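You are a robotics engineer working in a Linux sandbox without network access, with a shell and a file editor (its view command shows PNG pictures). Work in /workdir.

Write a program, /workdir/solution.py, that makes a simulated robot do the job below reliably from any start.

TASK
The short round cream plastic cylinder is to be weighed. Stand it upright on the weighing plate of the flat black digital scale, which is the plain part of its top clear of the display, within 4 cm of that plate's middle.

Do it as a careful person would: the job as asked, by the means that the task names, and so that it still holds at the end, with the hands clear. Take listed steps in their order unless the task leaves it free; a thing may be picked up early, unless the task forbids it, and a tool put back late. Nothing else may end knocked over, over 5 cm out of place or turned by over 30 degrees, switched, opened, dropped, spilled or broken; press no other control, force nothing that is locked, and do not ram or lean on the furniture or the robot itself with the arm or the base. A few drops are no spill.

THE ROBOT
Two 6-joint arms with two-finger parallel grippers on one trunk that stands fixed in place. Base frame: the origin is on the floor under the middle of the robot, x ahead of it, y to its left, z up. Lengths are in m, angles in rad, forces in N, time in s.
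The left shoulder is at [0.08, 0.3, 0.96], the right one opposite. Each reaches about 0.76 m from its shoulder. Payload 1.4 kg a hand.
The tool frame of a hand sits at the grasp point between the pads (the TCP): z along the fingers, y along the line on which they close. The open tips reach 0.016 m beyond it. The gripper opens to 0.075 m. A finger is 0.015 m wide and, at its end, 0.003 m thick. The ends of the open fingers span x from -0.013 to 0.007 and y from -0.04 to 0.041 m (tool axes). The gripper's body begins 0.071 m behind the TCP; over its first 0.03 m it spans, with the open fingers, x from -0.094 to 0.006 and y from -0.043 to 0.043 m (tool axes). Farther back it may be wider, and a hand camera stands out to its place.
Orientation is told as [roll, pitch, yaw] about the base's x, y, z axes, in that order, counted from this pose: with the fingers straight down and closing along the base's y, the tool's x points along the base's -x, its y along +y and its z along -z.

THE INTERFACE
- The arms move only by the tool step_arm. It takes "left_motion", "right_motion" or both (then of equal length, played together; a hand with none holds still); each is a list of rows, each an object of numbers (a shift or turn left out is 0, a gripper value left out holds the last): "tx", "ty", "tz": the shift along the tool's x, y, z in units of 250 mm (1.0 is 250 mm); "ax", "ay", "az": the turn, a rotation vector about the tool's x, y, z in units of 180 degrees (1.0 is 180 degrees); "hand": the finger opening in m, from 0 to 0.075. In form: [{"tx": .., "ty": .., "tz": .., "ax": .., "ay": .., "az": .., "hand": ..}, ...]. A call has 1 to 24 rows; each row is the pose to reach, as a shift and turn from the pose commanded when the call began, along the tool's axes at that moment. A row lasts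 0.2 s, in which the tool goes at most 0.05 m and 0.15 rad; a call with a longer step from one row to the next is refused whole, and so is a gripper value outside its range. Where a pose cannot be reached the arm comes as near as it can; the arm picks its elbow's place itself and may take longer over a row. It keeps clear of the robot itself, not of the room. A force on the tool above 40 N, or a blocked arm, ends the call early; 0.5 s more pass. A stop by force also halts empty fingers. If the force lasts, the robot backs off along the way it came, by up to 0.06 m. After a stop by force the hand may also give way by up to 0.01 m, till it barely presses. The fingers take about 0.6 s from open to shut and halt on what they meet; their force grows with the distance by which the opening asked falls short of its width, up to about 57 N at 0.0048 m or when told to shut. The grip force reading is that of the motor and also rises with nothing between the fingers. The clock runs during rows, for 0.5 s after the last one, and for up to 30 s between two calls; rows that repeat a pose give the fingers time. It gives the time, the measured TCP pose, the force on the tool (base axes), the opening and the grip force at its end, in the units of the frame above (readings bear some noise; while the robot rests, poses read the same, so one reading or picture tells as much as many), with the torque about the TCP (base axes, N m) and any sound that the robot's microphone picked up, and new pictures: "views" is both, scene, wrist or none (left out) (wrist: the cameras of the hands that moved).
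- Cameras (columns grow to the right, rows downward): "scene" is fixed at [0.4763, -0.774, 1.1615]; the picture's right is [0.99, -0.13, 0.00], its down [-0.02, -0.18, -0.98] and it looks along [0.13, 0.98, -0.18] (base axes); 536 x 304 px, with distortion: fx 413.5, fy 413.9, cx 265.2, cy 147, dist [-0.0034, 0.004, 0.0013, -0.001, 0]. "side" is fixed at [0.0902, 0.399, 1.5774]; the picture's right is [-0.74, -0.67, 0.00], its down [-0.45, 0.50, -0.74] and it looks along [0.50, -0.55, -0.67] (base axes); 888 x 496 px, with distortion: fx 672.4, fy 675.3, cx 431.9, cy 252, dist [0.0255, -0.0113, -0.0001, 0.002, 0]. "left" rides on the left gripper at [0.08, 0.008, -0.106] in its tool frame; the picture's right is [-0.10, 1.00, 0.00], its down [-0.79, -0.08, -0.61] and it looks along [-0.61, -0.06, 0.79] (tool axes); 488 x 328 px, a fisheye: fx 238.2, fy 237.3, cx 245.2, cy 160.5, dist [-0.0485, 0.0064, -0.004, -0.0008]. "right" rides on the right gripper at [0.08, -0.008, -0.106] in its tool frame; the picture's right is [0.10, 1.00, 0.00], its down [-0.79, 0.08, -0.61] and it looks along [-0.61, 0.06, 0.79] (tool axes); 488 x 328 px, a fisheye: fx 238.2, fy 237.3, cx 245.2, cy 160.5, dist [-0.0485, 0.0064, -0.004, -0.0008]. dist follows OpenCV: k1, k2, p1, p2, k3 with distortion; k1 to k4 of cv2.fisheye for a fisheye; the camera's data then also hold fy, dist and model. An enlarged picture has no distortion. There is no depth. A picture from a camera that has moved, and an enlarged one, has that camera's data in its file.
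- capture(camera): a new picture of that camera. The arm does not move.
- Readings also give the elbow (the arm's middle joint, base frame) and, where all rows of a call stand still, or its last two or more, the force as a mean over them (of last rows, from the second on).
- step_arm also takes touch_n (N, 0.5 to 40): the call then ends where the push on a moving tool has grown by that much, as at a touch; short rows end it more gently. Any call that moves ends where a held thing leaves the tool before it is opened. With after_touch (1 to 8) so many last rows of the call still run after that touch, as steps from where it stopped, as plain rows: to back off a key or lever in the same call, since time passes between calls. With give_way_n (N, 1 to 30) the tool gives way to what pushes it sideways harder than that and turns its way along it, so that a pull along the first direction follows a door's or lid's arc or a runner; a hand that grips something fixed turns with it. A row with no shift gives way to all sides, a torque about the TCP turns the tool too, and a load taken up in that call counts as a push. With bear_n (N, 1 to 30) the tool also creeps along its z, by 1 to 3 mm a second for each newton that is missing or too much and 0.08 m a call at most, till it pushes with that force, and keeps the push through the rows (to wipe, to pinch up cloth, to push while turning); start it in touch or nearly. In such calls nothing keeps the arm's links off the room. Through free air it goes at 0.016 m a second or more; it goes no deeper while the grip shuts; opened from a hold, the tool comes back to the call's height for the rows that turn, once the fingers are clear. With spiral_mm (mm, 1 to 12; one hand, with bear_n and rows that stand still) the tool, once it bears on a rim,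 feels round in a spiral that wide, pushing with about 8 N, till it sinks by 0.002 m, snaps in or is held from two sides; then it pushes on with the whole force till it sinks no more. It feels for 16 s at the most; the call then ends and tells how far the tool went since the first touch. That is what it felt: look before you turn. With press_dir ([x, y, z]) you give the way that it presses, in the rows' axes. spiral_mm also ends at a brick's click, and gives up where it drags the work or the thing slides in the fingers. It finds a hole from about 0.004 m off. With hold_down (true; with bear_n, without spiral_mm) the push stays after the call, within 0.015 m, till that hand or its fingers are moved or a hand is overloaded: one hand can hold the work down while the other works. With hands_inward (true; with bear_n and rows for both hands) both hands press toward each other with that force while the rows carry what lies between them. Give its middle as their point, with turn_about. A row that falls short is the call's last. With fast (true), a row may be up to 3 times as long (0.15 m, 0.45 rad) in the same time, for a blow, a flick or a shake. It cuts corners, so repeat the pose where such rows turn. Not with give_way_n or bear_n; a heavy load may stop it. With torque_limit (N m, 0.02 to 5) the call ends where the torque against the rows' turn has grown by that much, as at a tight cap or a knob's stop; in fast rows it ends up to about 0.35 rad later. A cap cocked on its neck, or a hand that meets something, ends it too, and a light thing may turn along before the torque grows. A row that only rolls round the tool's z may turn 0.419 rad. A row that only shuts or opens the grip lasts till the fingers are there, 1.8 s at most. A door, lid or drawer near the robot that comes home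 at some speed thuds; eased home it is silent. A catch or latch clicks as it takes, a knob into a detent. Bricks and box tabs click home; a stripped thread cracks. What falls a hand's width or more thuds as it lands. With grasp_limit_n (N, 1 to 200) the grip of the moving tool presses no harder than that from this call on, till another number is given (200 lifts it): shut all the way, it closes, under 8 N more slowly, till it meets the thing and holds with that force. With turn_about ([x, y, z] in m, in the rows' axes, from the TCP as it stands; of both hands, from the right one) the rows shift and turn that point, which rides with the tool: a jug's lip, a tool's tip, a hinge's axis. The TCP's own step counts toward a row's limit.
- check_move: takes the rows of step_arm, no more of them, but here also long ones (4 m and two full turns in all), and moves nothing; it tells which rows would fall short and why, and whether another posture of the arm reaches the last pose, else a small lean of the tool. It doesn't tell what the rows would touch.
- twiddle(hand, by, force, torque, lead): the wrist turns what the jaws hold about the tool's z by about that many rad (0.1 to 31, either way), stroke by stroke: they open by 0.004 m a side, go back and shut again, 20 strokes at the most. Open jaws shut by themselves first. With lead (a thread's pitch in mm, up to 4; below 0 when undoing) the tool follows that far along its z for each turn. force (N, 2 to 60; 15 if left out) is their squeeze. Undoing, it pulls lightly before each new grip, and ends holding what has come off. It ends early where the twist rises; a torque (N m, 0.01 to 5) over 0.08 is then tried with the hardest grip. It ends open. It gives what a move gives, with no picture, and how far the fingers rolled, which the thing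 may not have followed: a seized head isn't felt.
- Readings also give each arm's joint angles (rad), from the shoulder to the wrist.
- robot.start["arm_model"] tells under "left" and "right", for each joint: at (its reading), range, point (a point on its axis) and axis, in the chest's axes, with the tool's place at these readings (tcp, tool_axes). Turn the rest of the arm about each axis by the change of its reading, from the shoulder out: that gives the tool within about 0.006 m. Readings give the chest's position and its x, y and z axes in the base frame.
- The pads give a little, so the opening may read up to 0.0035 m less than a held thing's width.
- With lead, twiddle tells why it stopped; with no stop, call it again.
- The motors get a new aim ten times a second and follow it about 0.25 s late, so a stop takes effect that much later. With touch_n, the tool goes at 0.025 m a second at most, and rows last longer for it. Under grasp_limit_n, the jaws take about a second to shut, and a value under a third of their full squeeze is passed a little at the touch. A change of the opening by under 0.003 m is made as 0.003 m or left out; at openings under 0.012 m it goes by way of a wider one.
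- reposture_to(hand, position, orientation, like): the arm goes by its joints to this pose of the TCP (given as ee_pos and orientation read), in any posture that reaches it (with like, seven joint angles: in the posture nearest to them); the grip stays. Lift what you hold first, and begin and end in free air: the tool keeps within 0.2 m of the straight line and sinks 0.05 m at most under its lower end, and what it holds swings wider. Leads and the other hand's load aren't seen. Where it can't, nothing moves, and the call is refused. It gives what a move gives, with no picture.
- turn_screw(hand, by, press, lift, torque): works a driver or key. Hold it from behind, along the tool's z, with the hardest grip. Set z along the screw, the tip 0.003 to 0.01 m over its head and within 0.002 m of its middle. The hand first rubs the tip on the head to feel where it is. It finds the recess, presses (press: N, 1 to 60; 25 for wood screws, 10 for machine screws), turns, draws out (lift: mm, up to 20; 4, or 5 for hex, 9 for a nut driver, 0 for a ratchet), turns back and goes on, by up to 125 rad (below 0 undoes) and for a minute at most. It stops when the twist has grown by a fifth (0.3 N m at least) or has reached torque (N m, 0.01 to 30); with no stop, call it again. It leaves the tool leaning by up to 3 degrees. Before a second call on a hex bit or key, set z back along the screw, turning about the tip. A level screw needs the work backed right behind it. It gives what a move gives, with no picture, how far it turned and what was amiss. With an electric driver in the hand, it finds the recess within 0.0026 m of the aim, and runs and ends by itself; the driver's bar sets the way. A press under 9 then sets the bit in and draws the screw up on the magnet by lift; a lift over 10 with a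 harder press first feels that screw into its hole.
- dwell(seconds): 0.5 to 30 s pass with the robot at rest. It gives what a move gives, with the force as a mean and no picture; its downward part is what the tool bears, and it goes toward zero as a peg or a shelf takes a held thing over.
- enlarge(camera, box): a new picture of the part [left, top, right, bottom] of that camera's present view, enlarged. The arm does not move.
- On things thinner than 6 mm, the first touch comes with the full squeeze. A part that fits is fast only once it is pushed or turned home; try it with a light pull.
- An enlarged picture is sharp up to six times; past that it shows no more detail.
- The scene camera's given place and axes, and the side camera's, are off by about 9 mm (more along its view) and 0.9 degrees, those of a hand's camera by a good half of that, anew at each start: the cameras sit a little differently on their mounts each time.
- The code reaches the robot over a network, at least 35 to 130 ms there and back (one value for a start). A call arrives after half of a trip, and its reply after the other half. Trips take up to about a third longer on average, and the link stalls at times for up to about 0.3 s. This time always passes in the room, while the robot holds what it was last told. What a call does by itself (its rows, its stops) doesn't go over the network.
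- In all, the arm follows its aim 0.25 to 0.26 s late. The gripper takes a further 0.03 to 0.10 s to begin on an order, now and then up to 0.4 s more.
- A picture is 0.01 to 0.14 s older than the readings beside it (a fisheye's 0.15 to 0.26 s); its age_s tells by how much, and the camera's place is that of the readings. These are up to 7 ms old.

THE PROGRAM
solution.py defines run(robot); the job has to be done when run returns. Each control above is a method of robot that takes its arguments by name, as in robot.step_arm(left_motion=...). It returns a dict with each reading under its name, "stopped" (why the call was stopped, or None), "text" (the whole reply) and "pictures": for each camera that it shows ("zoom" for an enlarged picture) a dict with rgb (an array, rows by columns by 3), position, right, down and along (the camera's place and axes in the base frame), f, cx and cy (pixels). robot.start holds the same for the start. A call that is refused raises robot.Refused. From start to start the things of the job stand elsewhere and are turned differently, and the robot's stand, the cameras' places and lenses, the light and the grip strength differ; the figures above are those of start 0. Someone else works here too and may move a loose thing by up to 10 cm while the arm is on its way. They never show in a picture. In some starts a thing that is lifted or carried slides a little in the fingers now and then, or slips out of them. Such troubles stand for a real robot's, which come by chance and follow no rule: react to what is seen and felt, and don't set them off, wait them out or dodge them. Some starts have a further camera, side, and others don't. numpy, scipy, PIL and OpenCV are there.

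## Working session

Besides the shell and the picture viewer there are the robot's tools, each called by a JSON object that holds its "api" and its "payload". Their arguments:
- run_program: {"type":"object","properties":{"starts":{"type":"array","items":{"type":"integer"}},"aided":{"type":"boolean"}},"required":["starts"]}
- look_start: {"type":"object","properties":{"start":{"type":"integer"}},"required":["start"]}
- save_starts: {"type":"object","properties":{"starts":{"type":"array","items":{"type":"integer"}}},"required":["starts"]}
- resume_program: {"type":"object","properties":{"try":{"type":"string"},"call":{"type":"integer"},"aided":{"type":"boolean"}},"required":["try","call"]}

Start 0 reads:
time: 0.0
left_ee_pos: [0.3977, 0.2985, 0.8863]
left_orientation: [0.002, -0.004, -0.011]
left_force: [0.1, 0.2, -1.2]
left_ft_torque: [0.02, 0.03, 0.02]
left_width: 0.075
left_gripper_force: 0.0
left_joint angles: [0.005, 0.464, 0.0, 1.625, 1.049, 1.571, -0.005]
left_elbow: [0.1979, 0.2991, 1.196]
right_ee_pos: [0.3954, -0.2994, 0.8851]
right_orientation: [-0.009, 0.009, 0.01]
right_force: [-0.4, -1.2, 0.2]
right_ft_torque: [0.0, 0.0, 0.06]
right_width: 0.075
right_gripper_force: 0.1
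right_joint angles: [0.005, 0.468, 0.0, 1.625, 1.056, 1.58, -0.003]
right_elbow: [0.1989, -0.2991, 1.1961]
chest position: [-0.0, -0.0, 0.96]
chest axes: [[1.0, 0.0, 0.0], [0.0, 1.0, 0.0], [0.0, 0.0, 1.0]]
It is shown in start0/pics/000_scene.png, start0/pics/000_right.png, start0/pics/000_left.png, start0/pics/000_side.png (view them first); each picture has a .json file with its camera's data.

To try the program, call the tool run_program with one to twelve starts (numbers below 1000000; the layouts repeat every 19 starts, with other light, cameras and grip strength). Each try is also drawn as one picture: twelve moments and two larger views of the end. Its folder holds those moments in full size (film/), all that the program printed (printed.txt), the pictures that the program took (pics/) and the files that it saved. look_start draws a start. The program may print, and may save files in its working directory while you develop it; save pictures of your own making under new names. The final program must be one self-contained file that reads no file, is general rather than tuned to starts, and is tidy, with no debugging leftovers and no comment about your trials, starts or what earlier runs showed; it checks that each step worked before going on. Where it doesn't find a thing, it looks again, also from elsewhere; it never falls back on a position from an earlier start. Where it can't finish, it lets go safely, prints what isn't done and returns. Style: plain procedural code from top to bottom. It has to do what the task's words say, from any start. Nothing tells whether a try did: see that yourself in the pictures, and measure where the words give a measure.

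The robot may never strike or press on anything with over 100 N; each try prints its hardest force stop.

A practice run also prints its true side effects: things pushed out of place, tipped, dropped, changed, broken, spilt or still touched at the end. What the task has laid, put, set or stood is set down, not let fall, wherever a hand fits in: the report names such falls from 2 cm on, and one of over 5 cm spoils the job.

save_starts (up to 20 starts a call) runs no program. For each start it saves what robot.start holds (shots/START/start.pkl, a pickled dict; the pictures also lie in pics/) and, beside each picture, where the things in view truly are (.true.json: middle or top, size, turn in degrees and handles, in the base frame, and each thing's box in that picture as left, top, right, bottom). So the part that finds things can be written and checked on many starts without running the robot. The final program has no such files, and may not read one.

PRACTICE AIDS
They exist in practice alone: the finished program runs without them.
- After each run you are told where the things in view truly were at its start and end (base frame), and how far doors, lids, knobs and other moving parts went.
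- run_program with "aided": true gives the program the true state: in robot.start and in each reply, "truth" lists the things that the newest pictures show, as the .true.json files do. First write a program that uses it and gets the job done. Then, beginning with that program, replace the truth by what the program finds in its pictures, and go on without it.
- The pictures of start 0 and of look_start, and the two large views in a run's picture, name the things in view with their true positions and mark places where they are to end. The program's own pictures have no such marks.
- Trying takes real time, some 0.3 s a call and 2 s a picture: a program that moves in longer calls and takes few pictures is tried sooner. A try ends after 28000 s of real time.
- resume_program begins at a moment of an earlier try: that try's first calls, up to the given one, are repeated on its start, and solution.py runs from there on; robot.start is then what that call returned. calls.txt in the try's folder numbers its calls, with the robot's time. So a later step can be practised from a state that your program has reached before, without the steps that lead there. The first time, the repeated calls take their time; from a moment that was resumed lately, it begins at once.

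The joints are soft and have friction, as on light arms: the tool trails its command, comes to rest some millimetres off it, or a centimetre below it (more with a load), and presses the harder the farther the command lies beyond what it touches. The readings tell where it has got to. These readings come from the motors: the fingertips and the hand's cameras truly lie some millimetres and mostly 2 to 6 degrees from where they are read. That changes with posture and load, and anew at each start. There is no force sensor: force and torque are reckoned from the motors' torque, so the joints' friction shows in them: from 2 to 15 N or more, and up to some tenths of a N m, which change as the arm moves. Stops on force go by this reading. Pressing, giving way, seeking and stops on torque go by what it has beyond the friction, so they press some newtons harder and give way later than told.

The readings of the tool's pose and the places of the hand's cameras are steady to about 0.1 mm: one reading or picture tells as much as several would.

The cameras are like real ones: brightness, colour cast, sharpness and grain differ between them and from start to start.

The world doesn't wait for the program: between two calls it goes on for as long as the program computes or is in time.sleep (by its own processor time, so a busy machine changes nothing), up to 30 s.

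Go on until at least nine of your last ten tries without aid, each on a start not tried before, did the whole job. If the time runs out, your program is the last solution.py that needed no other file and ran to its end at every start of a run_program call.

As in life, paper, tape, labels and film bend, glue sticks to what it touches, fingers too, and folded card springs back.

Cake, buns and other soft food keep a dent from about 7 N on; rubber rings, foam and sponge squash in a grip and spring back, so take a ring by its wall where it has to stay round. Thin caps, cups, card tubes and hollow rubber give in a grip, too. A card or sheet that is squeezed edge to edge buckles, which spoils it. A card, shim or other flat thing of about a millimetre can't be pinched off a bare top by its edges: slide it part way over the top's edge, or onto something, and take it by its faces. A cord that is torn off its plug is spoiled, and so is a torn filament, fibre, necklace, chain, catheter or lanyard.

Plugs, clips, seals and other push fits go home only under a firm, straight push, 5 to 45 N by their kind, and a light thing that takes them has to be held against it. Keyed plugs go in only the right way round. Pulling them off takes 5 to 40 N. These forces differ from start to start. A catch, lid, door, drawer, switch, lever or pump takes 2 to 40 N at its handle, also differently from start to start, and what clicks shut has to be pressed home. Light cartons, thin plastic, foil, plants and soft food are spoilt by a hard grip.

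```bash
cd /workdir; ls -laR . | head -50; cat start0/pics/*.json; nproc; free -g; python3 -V; python3 -c "import cv2, scipy, numpy; print(cv2.__version__, scipy.__version__, numpy.__version__)"; pip list 2>/dev/null
```

```text
.:
total 16
drwxr-xr-x  4 agent agent 4096 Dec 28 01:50 .
drwxr-xr-x 22 root  root  4096 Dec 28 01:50 ..
drwxr-xr-x  2 agent agent 4096 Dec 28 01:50 pics
drwxr-xr-x  3 agent agent 4096 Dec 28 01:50 start0

./pics:
total 8
drwxr-xr-x 2 agent agent 4096 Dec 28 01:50 .
drwxr-xr-x 4 agent agent 4096 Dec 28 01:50 ..

./start0:
total 12
drwxr-xr-x 3 agent agent 4096 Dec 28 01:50 .
drwxr-xr-x 4 agent agent 4096 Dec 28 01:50 ..
drwxr-xr-x 2 agent agent 4096 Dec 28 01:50 pics

./start0/pics:
total 1388
drwxr-xr-x 2 agent agent   4096 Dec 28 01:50 .
drwxr-xr-x 3 agent agent   4096 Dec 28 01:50 ..
-rw-r--r-- 1 agent agent    273 Jan  1  1970 000_left.json
-rw-r--r-- 1 agent agent 271144 Jan  1  1970 000_left.png
-rw-r--r-- 1 agent agent    276 Jan  1  1970 000_right.json
-rw-r--r-- 1 agent agent 223807 Jan  1  1970 000_right.png
-rw-r--r-- 1 agent agent    274 Jan  1  1970 000_scene.json
-rw-r--r-- 1 agent agent 282475 Jan  1  1970 000_scene.png
-rw-r--r-- 1 agent agent    276 Jan  1  1970 000_side.json
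-rw-r--r-- 1 agent agent 614291 Jan  1  1970 000_side.png
{"position": [0.3173, 0.307, 0.9923], "right": [0.1083, 0.9941, 0.0008], "down": [0.7842, -0.0859, 0.6145], "along": [0.611, -0.066, -0.7888], "f": 238.2, "cx": 245.2, "cy": 160.5, "fy": 237.3, "dist": [-0.0485, 0.0064, -0.004, -0.0008], "model": "fisheye", "age_s": 0.251}{"position": [0.3172, -0.3075, 0.9916], "right": [-0.1063, 0.9943, -0.0076], "down": [0.7919, 0.0893, 0.604], "along": [0.6013, 0.0583, -0.7969], "f": 238.2, "cx": 245.2, "cy": 160.5, "fy": 237.3, "dist": [-0.0485, 0.0064, -0.004, -0.0008], "model": "fisheye", "age_s": 0.254}{"position": [0.4763, -0.774, 1.1615], "right": [0.9915, -0.1301, 0.0], "down": [-0.0235, -0.1792, -0.9835], "along": [0.128, 0.9752, -0.1807], "f": 413.5, "cx": 265.2, "cy": 147.0, "fy": 413.9, "dist": [-0.0034, 0.004, 0.0013, -0.001, 0], "model": "radial", "age_s": 0.076}{"position": [0.0902, 0.399, 1.5774], "right": [-0.7418, -0.6706, 0.0], "down": [-0.4475, 0.4951, -0.7447], "along": [0.4994, -0.5524, -0.6674], "f": 672.4, "cx": 431.9, "cy": 252.0, "fy": 675.3, "dist": [0.0255, -0.0113, -0.0001, 0.002, 0], "model": "radial", "age_s": 0.078}2
               total        used        free      shared  buff/cache   available
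Mem:               3           0           3           0           0           3
Swap:              0           0           0
Python 3.13.15
4.12.0 1.16.1 2.3.5
```

View /workdir/start0/pics/000_scene.png

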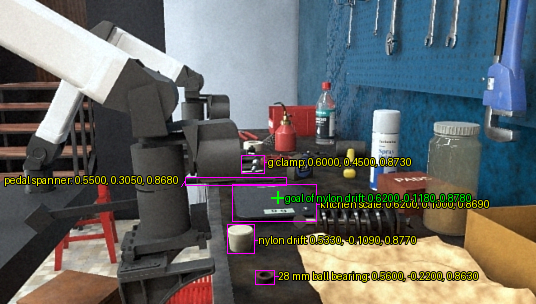

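View /workdir/start0/pics/000_side.png

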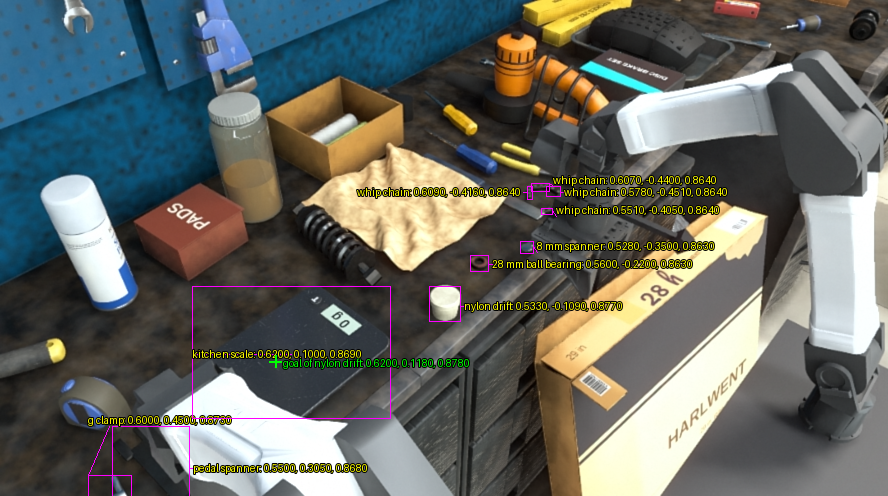

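View /workdir/start0/pics/000_left.png

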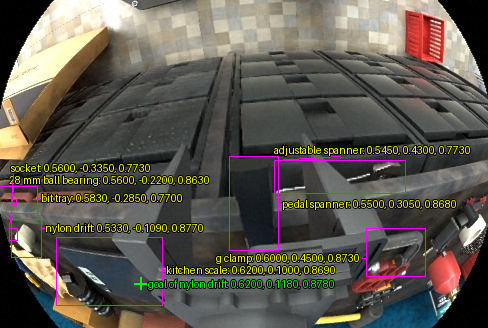

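View /workdir/start0/pics/000_right.png

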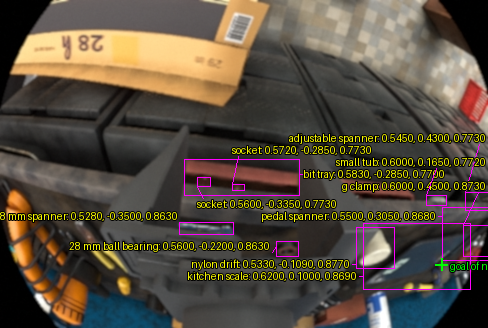

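{"api": "save_starts", "payload": {"starts": [0,1,2,3,4,5,6,7,8,9,10,11,12,13,14,15,16,17,18]}}

```text
shots/0: start.pkl, pics/000_scene.true.json, pics/000_right.true.json, pics/000_left.true.json, pics/000_side.true.json
shots/1: start.pkl, pics/000_scene.true.json, pics/000_right.true.json, pics/000_left.true.json, pics/000_side.true.json
shots/2: start.pkl, pics/000_scene.true.json, pics/000_right.true.json, pics/000_left.true.json, pics/000_side.true.json
shots/3: start.pkl, pics/000_scene.true.json, pics/000_right.true.json, pics/000_left.true.json, pics/000_side.true.json
shots/4: start.pkl, pics/000_scene.true.json, pics/000_right.true.json, pics/000_left.true.json, pics/000_side.true.json
shots/5: start.pkl, pics/000_scene.true.json, pics/000_right.true.json, pics/000_left.true.json, pics/000_side.true.json
shots/6: start.pkl, pics/000_scene.true.json, pics/000_right.true.json, pics/000_left.true.json, pics/000_side.true.json
shots/7: start.pkl, pics/000_scene.true.json, pics/000_right.true.json, pics/000_left.true.json, pics/000_side.true.json
shots/8: start.pkl, pics/000_scene.true.json, pics/000_right.true.json, pics/000_left.true.json, pics/000_side.true.json
shots/9: start.pkl, pics/000_scene.true.json, pics/000_right.true.json, pics/000_left.true.json, pics/000_side.true.json
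shots/10: start.pkl, pics/000_scene.true.json, pics/000_right.true.json, pics/000_left.true.json, pics/000_side.true.json
shots/11: start.pkl, pics/000_scene.true.json, pics/000_right.true.json, pics/000_left.true.json, pics/000_side.true.json
shots/12: start.pkl, pics/000_scene.true.json, pics/000_right.true.json, pics/000_left.true.json, pics/000_side.true.json
shots/13: start.pkl, pics/000_scene.true.json, pics/000_right.true.json, pics/000_left.true.json, pics/000_side.true.json
shots/14: start.pkl, pics/000_scene.true.json, pics/000_right.true.json, pics/000_left.true.json, pics/000_side.true.json
shots/15: start.pkl, pics/000_scene.true.json, pics/000_right.true.json, pics/000_left.true.json, pics/000_side.true.json
shots/16: start.pkl, pics/000_scene.true.json, pics/000_right.true.json, pics/000_left.true.json, pics/000_side.true.json
shots/17: start.pkl, pics/000_scene.true.json, pics/000_right.true.json, pics/000_left.true.json, pics/000_side.true.json
shots/18: start.pkl, pics/000_scene.true.json, pics/000_right.true.json, pics/000_left.true.json, pics/000_side.true.json
```

```bash
cd /workdir; ls shots/0 shots/0/pics; cat shots/0/pics/000_side.true.json; echo; python3 -c "
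import pickle, numpy as np
s=pickle.load(open('shots/0/start.pkl','rb'))
for k,v in s.items():
    if k=='pictures':
        for c,p in v.items(): print(c,{a:(b if a!='rgb' else b.shape) for a,b in p.items()})
    else: print(k,repr(v))
"
```

```text
shots/0:
pics
start.pkl

shots/0/pics:
000_left.json
000_left.png
000_left.true.json
000_right.json
000_right.png
000_right.true.json
000_scene.json
000_scene.png
000_scene.true.json
000_side.json
000_side.png
000_side.true.json
{"time_s": 0.0, "things": [{"name": "nylon drift", "centre": [0.533, -0.109, 0.877], "size": [0.044, 0.044, 0.034], "yaw": 16.0, "tilt": 0, "foot_top_z": [0.86, 0.894], "box": [429, 286, 460, 321]}, {"name": "kitchen scale pan", "top": [0.62, 0.118, 0.878], "size": [0.146, 0.14], "yaw": 0.0}, {"name": "pedal spanner", "centre": [0.55, 0.305, 0.868], "size": [0.27, 0.04, 0.016], "yaw": 2.0, "tilt": 0, "foot_top_z": [0.86, 0.876], "box": [112, 426, 189, 508]}, {"name": "8 mm spanner", "centre": [0.528, -0.35, 0.863], "size": [0.118, 0.018, 0.006], "yaw": 90.0, "tilt": 1, "foot_top_z": [0.859, 0.866], "handles": [[0.528, -0.349, 0.863]], "box": [520, 241, 533, 253]}, {"name": "28 mm ball bearing", "centre": [0.56, -0.22, 0.863], "size": [0.028, 0.028, 0.007], "yaw": 0.0, "tilt": 0, "foot_top_z": [0.86, 0.867], "box": [470, 255, 488, 271]}, {"name": "whip chain", "centre": [0.551, -0.405, 0.864], "moves": "turns", "axis": [0.0, 0.0, 1.0], "pivot": [0.56, -0.389, 0.864], "now": -0.0, "shut_open": [-80.0, 80.0], "box": [541, 208, 552, 214]}, {"name": "socket", "centre": [0.56, -0.335, 0.773], "size": [0.019, 0.018, 0.028], "yaw": 0.0, "tilt": 0, "foot_top_z": [0.759, 0.787]}, {"name": "socket", "centre": [0.572, -0.285, 0.773], "size": [0.019, 0.018, 0.028], "yaw": 30.0, "tilt": 0, "foot_top_z": [0.759, 0.787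]}, {"name": "bit tray", "centre": [0.583, -0.285, 0.77], "size": [0.11, 0.195, 0.03], "yaw": 0.0, "tilt": 0, "foot_top_z": [0.755, 0.785]}, {"name": "adjustable spanner", "centre": [0.545, 0.43, 0.773], "size": [0.208, 0.056, 0.015], "yaw": 95.0, "tilt": 0, "foot_top_z": [0.765, 0.78], "handles": [[0.547, 0.393, 0.77]]}, {"name": "whip chain", "centre": [0.578, -0.451, 0.864], "moves": "turns", "axis": [0.0, 0.0, 1.0], "pivot": [0.558, -0.449, 0.864], "now": -0.0, "shut_open": [-80.0, 80.0], "box": [546, 186, 560, 196]}, {"name": "whip chain", "centre": [0.609, -0.416, 0.864], "moves": "turns", "axis": [0.0, 0.0, 1.0], "pivot": [0.617, -0.427, 0.864], "now": 0.0, "shut_open": [-80.0, 80.0], "box": [527, 186, 532, 199]}, {"name": "g clamp", "centre": [0.6, 0.45, 0.873], "size": [0.194, 0.099, 0.027], "yaw": 80.0, "tilt": 0, "foot_top_z": [0.86, 0.887], "handles": [[0.566, 0.481, 0.87]], "box": [88, 475, 131, 509]}, {"name": "whip chain", "centre": [0.607, -0.44, 0.864], "moves": "turns", "axis": [0.0, 0.0, 1.0], "pivot": [0.598, -0.453, 0.864], "now": -0.0, "shut_open": [-80.0, 80.0], "box": [531, 183, 549, 191]}, {"name": "small tub", "centre": [0.6, 0.165, 0.772], "size": [0.1, 0.08, 0.035], "yaw": 0.0, "tilt": 0, "foot_top_z": [0.755, 0.79]}, {"name": "kitchen scale", "centre": [0.62, 0.1, 0.869], "size": [0.17, 0.22, 0.018], "yaw": 0.0, "tilt": 0, "foot_top_z": [0.86, 0.878], "box": [192, 286, 390, 418]}]}
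stopped None
text 'time: 0.0\nleft_ee_pos: [0.3977, 0.2985, 0.8863]\nleft_orientation: [0.002, -0.004, -0.011]\nleft_force: [0.1, 0.2, -1.2]\nleft_ft_torque: [0.02, 0.03, 0.02]\nleft_width: 0.075\nleft_gripper_force: 0.0\nleft_joint angles: [0.005, 0.464, 0.0, 1.625, 1.049, 1.571, -0.005]\nleft_elbow: [0.1979, 0.2991, 1.196]\nright_ee_pos: [0.3954, -0.2994, 0.8851]\nright_orientation: [-0.009, 0.009, 0.01]\nright_force: [-0.4, -1.2, 0.2]\nright_ft_torque: [0.0, 0.0, 0.06]\nright_width: 0.075\nright_gripper_force: 0.1\nright_joint angles: [0.005, 0.468, 0.0, 1.625, 1.056, 1.58, -0.003]\nright_elbow: [0.1989, -0.2991, 1.1961]\nchest position: [-0.0, -0.0, 0.96]\nchest axes: [[1.0, 0.0, 0.0], [0.0, 1.0, 0.0], [0.0, 0.0, 1.0]]'
time 0.0
left_ee_pos [0.3977, 0.2985, 0.8863]
left_orientation [0.002, -0.004, -0.011]
left_force [0.1, 0.2, -1.2]
left_ft_torque [0.02, 0.03, 0.02]
left_width 0.075
left_gripper_force 0.0
left_joint angles [0.005, 0.464, 0.0, 1.625, 1.049, 1.571, -0.005]
left_elbow [0.1979, 0.2991, 1.196]
right_ee_pos [0.3954, -0.2994, 0.8851]
right_orientation [-0.009, 0.009, 0.01]
right_force [-0.4, -1.2, 0.2]
right_ft_torque [0.0, 0.0, 0.06]
right_width 0.075
right_gripper_force 0.1
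right_joint angles [0.005, 0.468, 0.0, 1.625, 1.056, 1.58, -0.003]
right_elbow [0.1989, -0.2991, 1.1961]
chest position [-0.0, -0.0, 0.96]
chest axes [[1.0, 0.0, 0.0], [0.0, 1.0, 0.0], [0.0, 0.0, 1.0]]
scene {'position': array([ 0.4763, -0.774 ,  1.1615]), 'right': array([ 0.9915, -0.1301,  0.    ]), 'down': array([-0.0235, -0.1792, -0.9835]), 'along': array([ 0.128 ,  0.9752, -0.1807]), 'f': 413.5, 'cx': 265.2, 'cy': 147.0, 'fy': 413.9, 'dist': array([-0.0034,  0.004 ,  0.0013, -0.001 ,  0.    ]), 'model': 'radial', 'age_s': 0.076, 'rgb': (304, 536, 3)}
right {'position': array([ 0.3172, -0.3075,  0.9916]), 'right': array([-0.1063,  0.9943, -0.0076]), 'down': array([0.7919, 0.0893, 0.604 ]), 'along': array([ 0.6013,  0.0583, -0.7969]), 'f': 238.2, 'cx': 245.2, 'cy': 160.5, 'fy': 237.3, 'dist': array([-0.0485,  0.0064, -0.004 , -0.0008]), 'model': 'fisheye', 'age_s': 0.254, 'rgb': (328, 488, 3)}
left {'position': array([0.3173, 0.307 , 0.9923]), 'right': array([1.083e-01, 9.941e-01, 8.000e-04]), 'down': array([ 0.7842, -0.0859,  0.6145]), 'along': array([ 0.611 , -0.066 , -0.7888]), 'f': 238.2, 'cx': 245.2, 'cy': 160.5, 'fy': 237.3, 'dist': array([-0.0485,  0.0064, -0.004 , -0.0008]), 'model': 'fisheye', 'age_s': 0.251, 'rgb': (328, 488, 3)}
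side {'position': array([0.0902, 0.399 , 1.5774]), 'right': array([-0.7418, -0.6706,  0.    ]), 'down': array([-0.4475,  0.4951, -0.7447]), 'along': array([ 0.4994, -0.5524, -0.6674]), 'f': 672.4, 'cx': 431.9, 'cy': 252.0, 'fy': 675.3, 'dist': array([ 0.0255, -0.0113, -0.0001,  0.002 ,  0.    ]), 'model': 'radial', 'age_s': 0.078, 'rgb': (496, 888, 3)}
arm_model {'left': {'at': [0.00541, 0.46461, 0.0, 1.62403, 1.04894, 1.57167, -0.00436], 'range': [[-2.58309, 3.01942], [-1.53589, 2.05949], [0.0, 0.0], [0.03491, 3.05433], [-1.53589, 1.53589], [0.03491, 3.10669], [-2.05949, 2.05949]], 'point': [[0.06, 0.3, -0.0409], [0.08, 0.2999, 0.0], [0.08, 0.2999, 0.0], [0.1983, 0.2992, 0.236], [0.4409, 0.2979, 0.1668], [0.4807, 0.2977, 0.093], [0.4413, 0.298, 0.0575]], 'axis': [[0.0, 0.0, -1.0], [0.0054, 1.0, 0.0], [0.0, 0.0, 0.0], [0.0054, 1.0, 0.0], [0.0054, 1.0, 0.0], [1.0, -0.0054, 0.004], [-0.004, -0.0008, 1.0]], 'slides': [False, False, False, False, False, False, False], 'tcp': [0.3978, 0.2985, -0.0736], 'tool_axes': [[-0.9999, 0.0098, -0.004], [0.0098, 1.0, 0.0009], [0.004, 0.0008, -1.0]]}, 'right': {'at': [0.00576, 0.46827, 0.0, 1.6256, 1.0561, 1.57882, -0.00384], 'range': [[-2.58309, 3.01942], [-1.53589, 2.05949], [0.0, 0.0], [0.03491, 3.05433], [-1.53589, 1.53589], [0.03491, 3.10669], [-2.05949, 2.05949]], 'point': [[0.06, -0.3, -0.0409], [0.08, -0.2999, 0.0], [0.08, -0.2999, 0.0], [0.1992, -0.2992, 0.2356], [0.4414, -0.2978, 0.1651], [0.4802, -0.2976, 0.0908], [0.4404, -0.2981, 0.0558]], 'axis': [[0.0, 0.0, 1.0], [-0.0057, 1.0, 0.0], [0.0, 0.0, 0.0], [-0.0057, 1.0, 0.0], [-0.0057, 1.0, 0.0], [-0.9999, -0.0057, 0.0085], [-0.0085, -0.0081, -0.9999]], 'slides': [False, False, False, False, False, False, False], 'tcp': [0.3953, -0.2996, -0.0748], 'tool_axes': [[-0.9999, -0.0096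, 0.0085], [-0.0097, 0.9999, -0.008], [-0.0085, -0.0081, -0.9999]]}}
```

```bash
cd /workdir; python3 -c "
import pickle, numpy as np, json, glob
for i in range(19):
    s=pickle.load(open(f'shots/{i}/start.pkl','rb'))
    print(i, list(s['pictures']), s['left_ee_pos'], s['right_ee_pos'], s.get('chest position'))
    for c in ('scene','side'):
        if c in s['pictures']:
            p=s['pictures'][c]; print('   ',c,p['position'],p['along'],p['f'],p['rgb'].shape)
    seen={}
    for f in glob.glob(f'shots/{i}/pics/*.true.json'):
        t=json.load(open(f))
        t=t if isinstance(t,list) else t.get('things',t)
        for o in t:
            if 'drift' in o['name'] or 'scale' in o['name']: seen[o['name']]=o
    for k,o in seen.items(): print('   ',o)
"
```

```text
0 ['scene', 'right', 'left', 'side'] [0.3977, 0.2985, 0.8863] [0.3954, -0.2994, 0.8851] [-0.0, -0.0, 0.96]
    scene [ 0.4763 -0.774   1.1615] [ 0.128   0.9752 -0.1807] 413.5 (304, 536, 3)
    side [0.0902 0.399  1.5774] [ 0.4994 -0.5524 -0.6674] 672.4 (496, 888, 3)
    {'name': 'nylon drift', 'centre': [0.533, -0.109, 0.877], 'size': [0.044, 0.044, 0.034], 'yaw': 16.0, 'tilt': 0, 'foot_top_z': [0.86, 0.894], 'box': [11, 219, 41, 257]}
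    {'name': 'kitchen scale pan', 'top': [0.62, 0.118, 0.878], 'size': [0.146, 0.14], 'yaw': 0.0}
    {'name': 'kitchen scale', 'centre': [0.62, 0.1, 0.869], 'size': [0.17, 0.22, 0.018], 'yaw': 0.0, 'tilt': 0, 'foot_top_z': [0.86, 0.878], 'box': [56, 237, 162, 305]}
1 ['scene', 'right', 'left', 'side'] [0.3963, 0.2996, 0.8848] [0.3938, -0.3, 0.8843] [0.0, 0.0001, 0.96]
    scene [0.7922 0.6783 1.3134] [-0.3917 -0.8155 -0.4261] 409.3 (304, 536, 3)
    side [0.1201 0.4105 1.5881] [ 0.4962 -0.5463 -0.6747] 672.4 (496, 888, 3)
    {'name': 'nylon drift', 'centre': [0.562, -0.119, 0.877], 'size': [0.044, 0.044, 0.034], 'yaw': -176.0, 'tilt': 0, 'foot_top_z': [0.86, 0.894], 'box': [32, 224, 59, 256]}
    {'name': 'kitchen scale pan', 'top': [0.62, 0.118, 0.878], 'size': [0.146, 0.14], 'yaw': 0.0}
2 ['scene', 'right', 'left', 'side'] [0.3972, 0.3002, 0.8849] [0.3981, -0.3009, 0.8844] [-0.0001, -0.0001, 0.9602]
    scene [0.5834 0.7244 1.3444] [-0.0843 -0.8943 -0.4395] 413.5 (304, 536, 3)
    side [0.8973 0.2949 1.6604] [-0.4617 -0.3332 -0.8221] 596.1 (496, 888, 3)
    {'name': 'nylon drift', 'centre': [0.586, -0.113, 0.877], 'size': [0.044, 0.044, 0.034], 'yaw': -7.0, 'tilt': 0, 'foot_top_z': [0.86, 0.894], 'box': [27, 233, 56, 267]}
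    {'name': 'kitchen scale pan', 'top': [0.62, 0.118, 0.878], 'size': [0.146, 0.14], 'yaw': 0.0}
    {'name': 'kitchen scale', 'centre': [0.62, 0.1, 0.869], 'size': [0.17, 0.22, 0.018], 'yaw': 0.0, 'tilt': 0, 'foot_top_z': [0.86, 0.878], 'box': [57, 237, 154, 300]}
3 ['scene', 'right', 'left', 'side'] [0.3984, 0.302, 0.8859] [0.3984, -0.3025, 0.8851] [-0.0, 0.0, 0.96]
    scene [ 0.9137 -0.6601  1.151 ] [-0.5132  0.8431 -0.1606] 413.5 (304, 536, 3)
    side [0.4201 0.53   1.6125] [ 0.0983 -0.6595 -0.7452] 672.4 (496, 888, 3)
    {'name': 'nylon drift', 'centre': [0.554, -0.093, 0.877], 'size': [0.044, 0.044, 0.034], 'yaw': 0.0, 'tilt': 0, 'foot_top_z': [0.86, 0.894], 'box': [29, 229, 60, 266]}
    {'name': 'kitchen scale pan', 'top': [0.62, 0.118, 0.878], 'size': [0.146, 0.14], 'yaw': 0.0}
    {'name': 'kitchen scale', 'centre': [0.62, 0.1, 0.869], 'size': [0.17, 0.22, 0.018], 'yaw': 0.0, 'tilt': 0, 'foot_top_z': [0.86, 0.878], 'box': [64, 241, 151, 304]}
4 ['scene', 'right', 'left', 'side'] [0.3982, 0.2995, 0.885] [0.3979, -0.3011, 0.8836] [-0.0002, -0.0001, 0.96]
    scene [ 0.6322 -0.7447  1.2458] [-0.12    0.9442 -0.3067] 413.5 (304, 536, 3)
    side [ 0.3063 -0.4221  1.6689] [ 0.1856  0.4625 -0.867 ] 571.2 (496, 888, 3)
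    {'name': 'nylon drift', 'centre': [0.55, -0.132, 0.877], 'size': [0.044, 0.044, 0.034], 'yaw': 156.0, 'tilt': 0, 'foot_top_z': [0.86, 0.894], 'box': [0, 204, 25, 240]}
    {'name': 'kitchen scale pan', 'top': [0.62, 0.068, 0.878], 'size': [0.146, 0.14], 'yaw': 0.0}
5 ['scene', 'right', 'left', 'side'] [0.3991, 0.3008, 0.8854] [0.3973, -0.3028, 0.8845] [0.0001, -0.0001, 0.9598]
    scene [ 0.5516 -0.7658  1.1935] [ 0.021   0.9704 -0.2408] 413.5 (304, 536, 3)
    side [0.2238 0.6605 1.9177] [ 0.2067 -0.5448 -0.8127] 672.4 (496, 888, 3)
    {'name': 'nylon drift', 'centre': [0.52, -0.159, 0.878], 'size': [0.044, 0.044, 0.034], 'yaw': -156.0, 'tilt': 2, 'foot_top_z': [0.86, 0.896], 'box': [-7, 194, 16, 228]}
    {'name': 'kitchen scale pan', 'top': [0.62, 0.118, 0.878], 'size': [0.146, 0.14], 'yaw': 0.0}
    {'name': 'kitchen scale', 'centre': [0.62, 0.1, 0.869], 'size': [0.17, 0.22, 0.018], 'yaw': 0.0, 'tilt': 0, 'foot_top_z': [0.86, 0.878], 'box': [47, 227, 158, 301]}
6 ['scene', 'right', 'left', 'side'] [0.3964, 0.2989, 0.8857] [0.3955, -0.3029, 0.8845] [-0.0001, 0.0002, 0.9599]
    scene [0.7592 0.7076 1.3483] [-0.262  -0.8489 -0.4591] 413.5 (304, 536, 3)
    side [0.1173 0.4479 1.5453] [ 0.4699 -0.5065 -0.7229] 562.9 (496, 888, 3)
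    {'name': 'nylon drift', 'centre': [0.599, -0.057, 0.877], 'size': [0.044, 0.044, 0.034], 'yaw': -138.0, 'tilt': 0, 'foot_top_z': [0.86, 0.894], 'box': [46, 243, 78, 278]}
    {'name': 'kitchen scale pan', 'top': [0.67, 0.118, 0.878], 'size': [0.146, 0.14], 'yaw': 0.0}
7 ['scene', 'right', 'left', 'side'] [0.3979, 0.3003, 0.8853] [0.3976, -0.3029, 0.8845] [-0.0001, 0.0, 0.9599]
    scene [0.8973 0.6667 1.1534] [-0.5959 -0.7751 -0.21  ] 413.5 (304, 536, 3)
    side [0.2347 0.4261 1.6418] [ 0.2731 -0.4884 -0.8288] 541.6 (496, 888, 3)
    {'name': 'nylon drift', 'centre': [0.55, -0.111, 0.877], 'size': [0.044, 0.044, 0.034], 'yaw': -101.0, 'tilt': 0, 'foot_top_z': [0.86, 0.894], 'box': [18, 219, 47, 254]}
    {'name': 'kitchen scale pan', 'top': [0.62, 0.068, 0.878], 'size': [0.146, 0.14], 'yaw': 0.0}
8 ['scene', 'right', 'left', 'side'] [0.3978, 0.3005, 0.8858] [0.3939, -0.303, 0.8846] [0.0001, -0.0001, 0.9599]
    scene [0.7676 0.9982 1.4843] [-0.2422 -0.8693 -0.4309] 413.5 (304, 536, 3)
    side [ 0.6491 -0.6607  1.4231] [-0.2613  0.8025 -0.5364] 672.4 (496, 888, 3)
    {'name': 'nylon drift', 'centre': [0.513, -0.162, 0.878], 'size': [0.044, 0.044, 0.034], 'yaw': -77.0, 'tilt': 3, 'foot_top_z': [0.86, 0.896], 'box': [1, 213, 27, 249]}
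    {'name': 'kitchen scale pan', 'top': [0.62, 0.118, 0.878], 'size': [0.146, 0.14], 'yaw': 0.0}
    {'name': 'kitchen scale', 'centre': [0.62, 0.1, 0.869], 'size': [0.17, 0.22, 0.018], 'yaw': 0.0, 'tilt': 0, 'foot_top_z': [0.86, 0.878], 'box': [60, 238, 161, 305]}
9 ['scene', 'right', 'left', 'side'] [0.3975, 0.3007, 0.8854] [0.3968, -0.2995, 0.8843] [-0.0, -0.0001, 0.96]
    scene [ 0.7358 -0.6869  1.3022] [-0.3437  0.8625 -0.3715] 413.5 (304, 536, 3)
    side [ 0.1014 -0.5482  1.9494] [ 0.2738  0.4595 -0.8449] 672.4 (496, 888, 3)
    {'name': 'nylon drift', 'centre': [0.514, -0.105, 0.878], 'size': [0.044, 0.044, 0.034], 'yaw': 57.0, 'tilt': 2, 'foot_top_z': [0.859, 0.896], 'box': [1, 208, 30, 247]}
    {'name': 'kitchen scale pan', 'top': [0.62, 0.068, 0.878], 'size': [0.146, 0.14], 'yaw': 0.0}
10 ['scene', 'right', 'left', 'side'] [0.3982, 0.3006, 0.8857] [0.397, -0.3026, 0.8845] [0.0001, -0.0, 0.96]
    scene [ 0.8547 -0.6733  1.239 ] [-0.3533  0.8862 -0.2998] 413.5 (304, 536, 3)
    side [0.741  0.5479 1.5441] [-0.3264 -0.6326 -0.7023] 605.5 (496, 888, 3)
    {'name': 'nylon drift', 'centre': [0.551, -0.144, 0.877], 'size': [0.044, 0.044, 0.034], 'yaw': -106.0, 'tilt': 0, 'foot_top_z': [0.86, 0.894], 'box': [13, 220, 40, 255]}
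    {'name': 'kitchen scale pan', 'top': [0.62, 0.118, 0.878], 'size': [0.146, 0.14], 'yaw': 0.0}
    {'name': 'kitchen scale', 'centre': [0.62, 0.1, 0.869], 'size': [0.17, 0.22, 0.018], 'yaw': 0.0, 'tilt': 0, 'foot_top_z': [0.86, 0.878], 'box': [58, 238, 155, 301]}
11 ['scene', 'right', 'left', 'side'] [0.3989, 0.3006, 0.885] [0.3968, -0.3025, 0.8849] [-0.0, -0.0002, 0.96]
    scene [ 0.731  -0.7426  1.2166] [-0.2803  0.9289 -0.242 ] 413.5 (304, 536, 3)
    side [ 0.2409 -0.5137  1.5741] [ 0.2728  0.5957 -0.7555] 528.1 (496, 888, 3)
    {'name': 'nylon drift', 'centre': [0.587, -0.06, 0.877], 'size': [0.044, 0.044, 0.034], 'yaw': -168.0, 'tilt': 0, 'foot_top_z': [0.86, 0.894], 'box': [29, 231, 59, 268]}
    {'name': 'kitchen scale pan', 'top': [0.62, 0.118, 0.878], 'size': [0.146, 0.14], 'yaw': 0.0}
12 ['scene', 'right', 'left', 'side'] [0.4006, 0.301, 0.8882] [0.3988, -0.3025, 0.8847] [-0.0001, -0.0001, 0.9601]
    scene [ 0.8905 -0.6311  1.2606] [-0.5196  0.7914 -0.3219] 413.5 (304, 536, 3)
    side [0.2323 0.4581 1.618 ] [ 0.2634 -0.5372 -0.8013] 533.0 (496, 888, 3)
    {'name': 'nylon drift', 'centre': [0.523, -0.135, 0.878], 'size': [0.044, 0.044, 0.034], 'yaw': -128.0, 'tilt': 2, 'foot_top_z': [0.86, 0.895], 'box': [-3, 191, 21, 226]}
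    {'name': 'kitchen scale pan', 'top': [0.62, 0.068, 0.878], 'size': [0.146, 0.14], 'yaw': 0.0}
13 ['scene', 'right', 'left', 'side'] [0.3969, 0.3011, 0.8853] [0.3968, -0.3003, 0.8844] [-0.0, -0.0001, 0.9599]
    scene [0.786  0.6555 1.3343] [-0.3866 -0.797  -0.464 ] 400.4 (304, 536, 3)
    side [ 0.1727 -0.3641  1.6552] [ 0.367   0.5406 -0.757 ] 672.4 (496, 888, 3)
    {'name': 'nylon drift', 'centre': [0.518, -0.068, 0.878], 'size': [0.044, 0.044, 0.034], 'yaw': 4.0, 'tilt': 2, 'foot_top_z': [0.86, 0.895], 'box': [10, 213, 42, 252]}
    {'name': 'kitchen scale pan', 'top': [0.62, 0.118, 0.878], 'size': [0.146, 0.14], 'yaw': 0.0}
    {'name': 'kitchen scale', 'centre': [0.62, 0.1, 0.869], 'size': [0.17, 0.22, 0.018], 'yaw': 0.0, 'tilt': 0, 'foot_top_z': [0.86, 0.878], 'box': [52, 234, 152, 299]}
14 ['scene', 'right', 'left', 'side'] [0.3941, 0.3009, 0.8918] [0.3967, -0.3028, 0.8844] [-0.0, 0.0001, 0.96]
    scene [0.8387 0.7287 1.1473] [-0.4565 -0.8677 -0.1965] 413.5 (304, 536, 3)
    side [ 0.5473 -0.6334  1.523 ] [-0.0801  0.7442 -0.6632] 672.4 (496, 888, 3)
    {'name': 'nylon drift', 'centre': [0.568, -0.18, 0.878], 'size': [0.044, 0.044, 0.034], 'yaw': 56.0, 'tilt': 2, 'foot_top_z': [0.86, 0.896], 'box': [10, 218, 35, 249]}
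    {'name': 'kitchen scale pan', 'top': [0.67, 0.068, 0.878], 'size': [0.146, 0.14], 'yaw': 0.0}
15 ['scene', 'right', 'left', 'side'] [0.3978, 0.2988, 0.8859] [0.3975, -0.3026, 0.8846] [0.0001, 0.0001, 0.9602]
    scene [0.6968 0.7284 1.249 ] [-0.2406 -0.9187 -0.3132] 413.5 (304, 536, 3)
    side [ 0.6921 -0.4126  1.6766] [-0.278   0.4577 -0.8445] 672.4 (496, 888, 3)
    {'name': 'nylon drift', 'centre': [0.55, -0.2, 0.877], 'size': [0.044, 0.044, 0.034], 'yaw': -137.0, 'tilt': 0, 'foot_top_z': [0.86, 0.894], 'box': [12, 214, 36, 244]}
    {'name': 'kitchen scale pan', 'top': [0.62, 0.068, 0.878], 'size': [0.146, 0.14], 'yaw': 0.0}
16 ['scene', 'right', 'left', 'side'] [0.3971, 0.3028, 0.8853] [0.3967, -0.3024, 0.8844] [-0.0, -0.0, 0.9601]
    scene [ 0.9038 -0.6751  1.2432] [-0.4699  0.8345 -0.2876] 413.5 (304, 536, 3)
    side [ 0.1173 -0.4038  1.5884] [ 0.4743  0.559  -0.6801] 672.4 (496, 888, 3)
    {'name': 'nylon drift', 'centre': [0.566, -0.119, 0.878], 'size': [0.044, 0.044, 0.034], 'yaw': 97.0, 'tilt': 2, 'foot_top_z': [0.86, 0.896], 'box': [5, 223, 34, 259]}
    {'name': 'kitchen scale pan', 'top': [0.67, 0.068, 0.878], 'size': [0.146, 0.14], 'yaw': 0.0}
17 ['scene', 'right', 'left', 'side'] [0.3992, 0.3005, 0.8846] [0.3966, -0.3029, 0.8845] [0.0, 0.0001, 0.96]
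    scene [0.6832 0.7547 1.2419] [-0.1645 -0.926  -0.3399] 413.5 (304, 536, 3)
    side [ 0.925  -0.538   1.4752] [-0.4712  0.6905 -0.5488] 672.4 (496, 888, 3)
    {'name': 'nylon drift', 'centre': [0.567, -0.049, 0.878], 'size': [0.044, 0.044, 0.034], 'yaw': 29.0, 'tilt': 2, 'foot_top_z': [0.86, 0.896], 'box': [28, 227, 60, 265]}
    {'name': 'kitchen scale pan', 'top': [0.67, 0.168, 0.878], 'size': [0.146, 0.14], 'yaw': 0.0}
18 ['scene', 'right', 'left', 'side'] [0.3976, 0.2998, 0.8855] [0.3989, -0.3, 0.8847] [-0.0001, 0.0001, 0.96]
    scene [0.642  0.7653 1.2818] [-0.0896 -0.9304 -0.3555] 413.5 (304, 536, 3)
    side [0.2369 0.4176 1.6459] [ 0.3368 -0.4526 -0.8256] 533.5 (496, 888, 3)
    {'name': 'nylon drift', 'centre': [0.628, -0.092, 0.877], 'size': [0.044, 0.044, 0.034], 'yaw': -163.0, 'tilt': 0, 'foot_top_z': [0.86, 0.894], 'box': [24, 235, 53, 269]}
    {'name': 'kitchen scale pan', 'top': [0.67, 0.118, 0.878], 'size': [0.146, 0.14], 'yaw': 0.0}
```

```bash
cd /workdir; cat > montage.py <<'E'
import sys, cv2, numpy as np
def montage(files, out, cols, scale=1.0, labels=None):
    ims=[cv2.imread(f) if isinstance(f,str) else f for f in files]
    ims=[cv2.resize(i,None,fx=scale,fy=scale,interpolation=cv2.INTER_AREA if scale<1 else cv2.INTER_CUBIC) for i in ims]
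    h=max(i.shape[0] for i in ims); w=max(i.shape[1] for i in ims)
    rows=(len(ims)+cols-1)//cols
    M=np.zeros((rows*h,cols*w,3),np.uint8)
    for k,i in enumerate(ims):
        r,c=divmod(k,cols); M[r*h:r*h+i.shape[0],c*w:c*w+i.shape[1]]=i
        if labels: cv2.putText(M,str(labels[k]),(c*w+4,r*h+16),0,0.55,(0,255,0),2)
    cv2.imwrite(out,M)
E
mkdir -p v; python3 -c "
from montage import *
montage([f'shots/{i}/pics/000_scene.png' for i in range(0,12)],'v/scene_a.png',3,1,list(range(12)))
montage([f'shots/{i}/pics/000_side.png' for i in range(0,12)],'v/side_a.png',3,0.65,list(range(12)))
"
```

```text
(no output)
```

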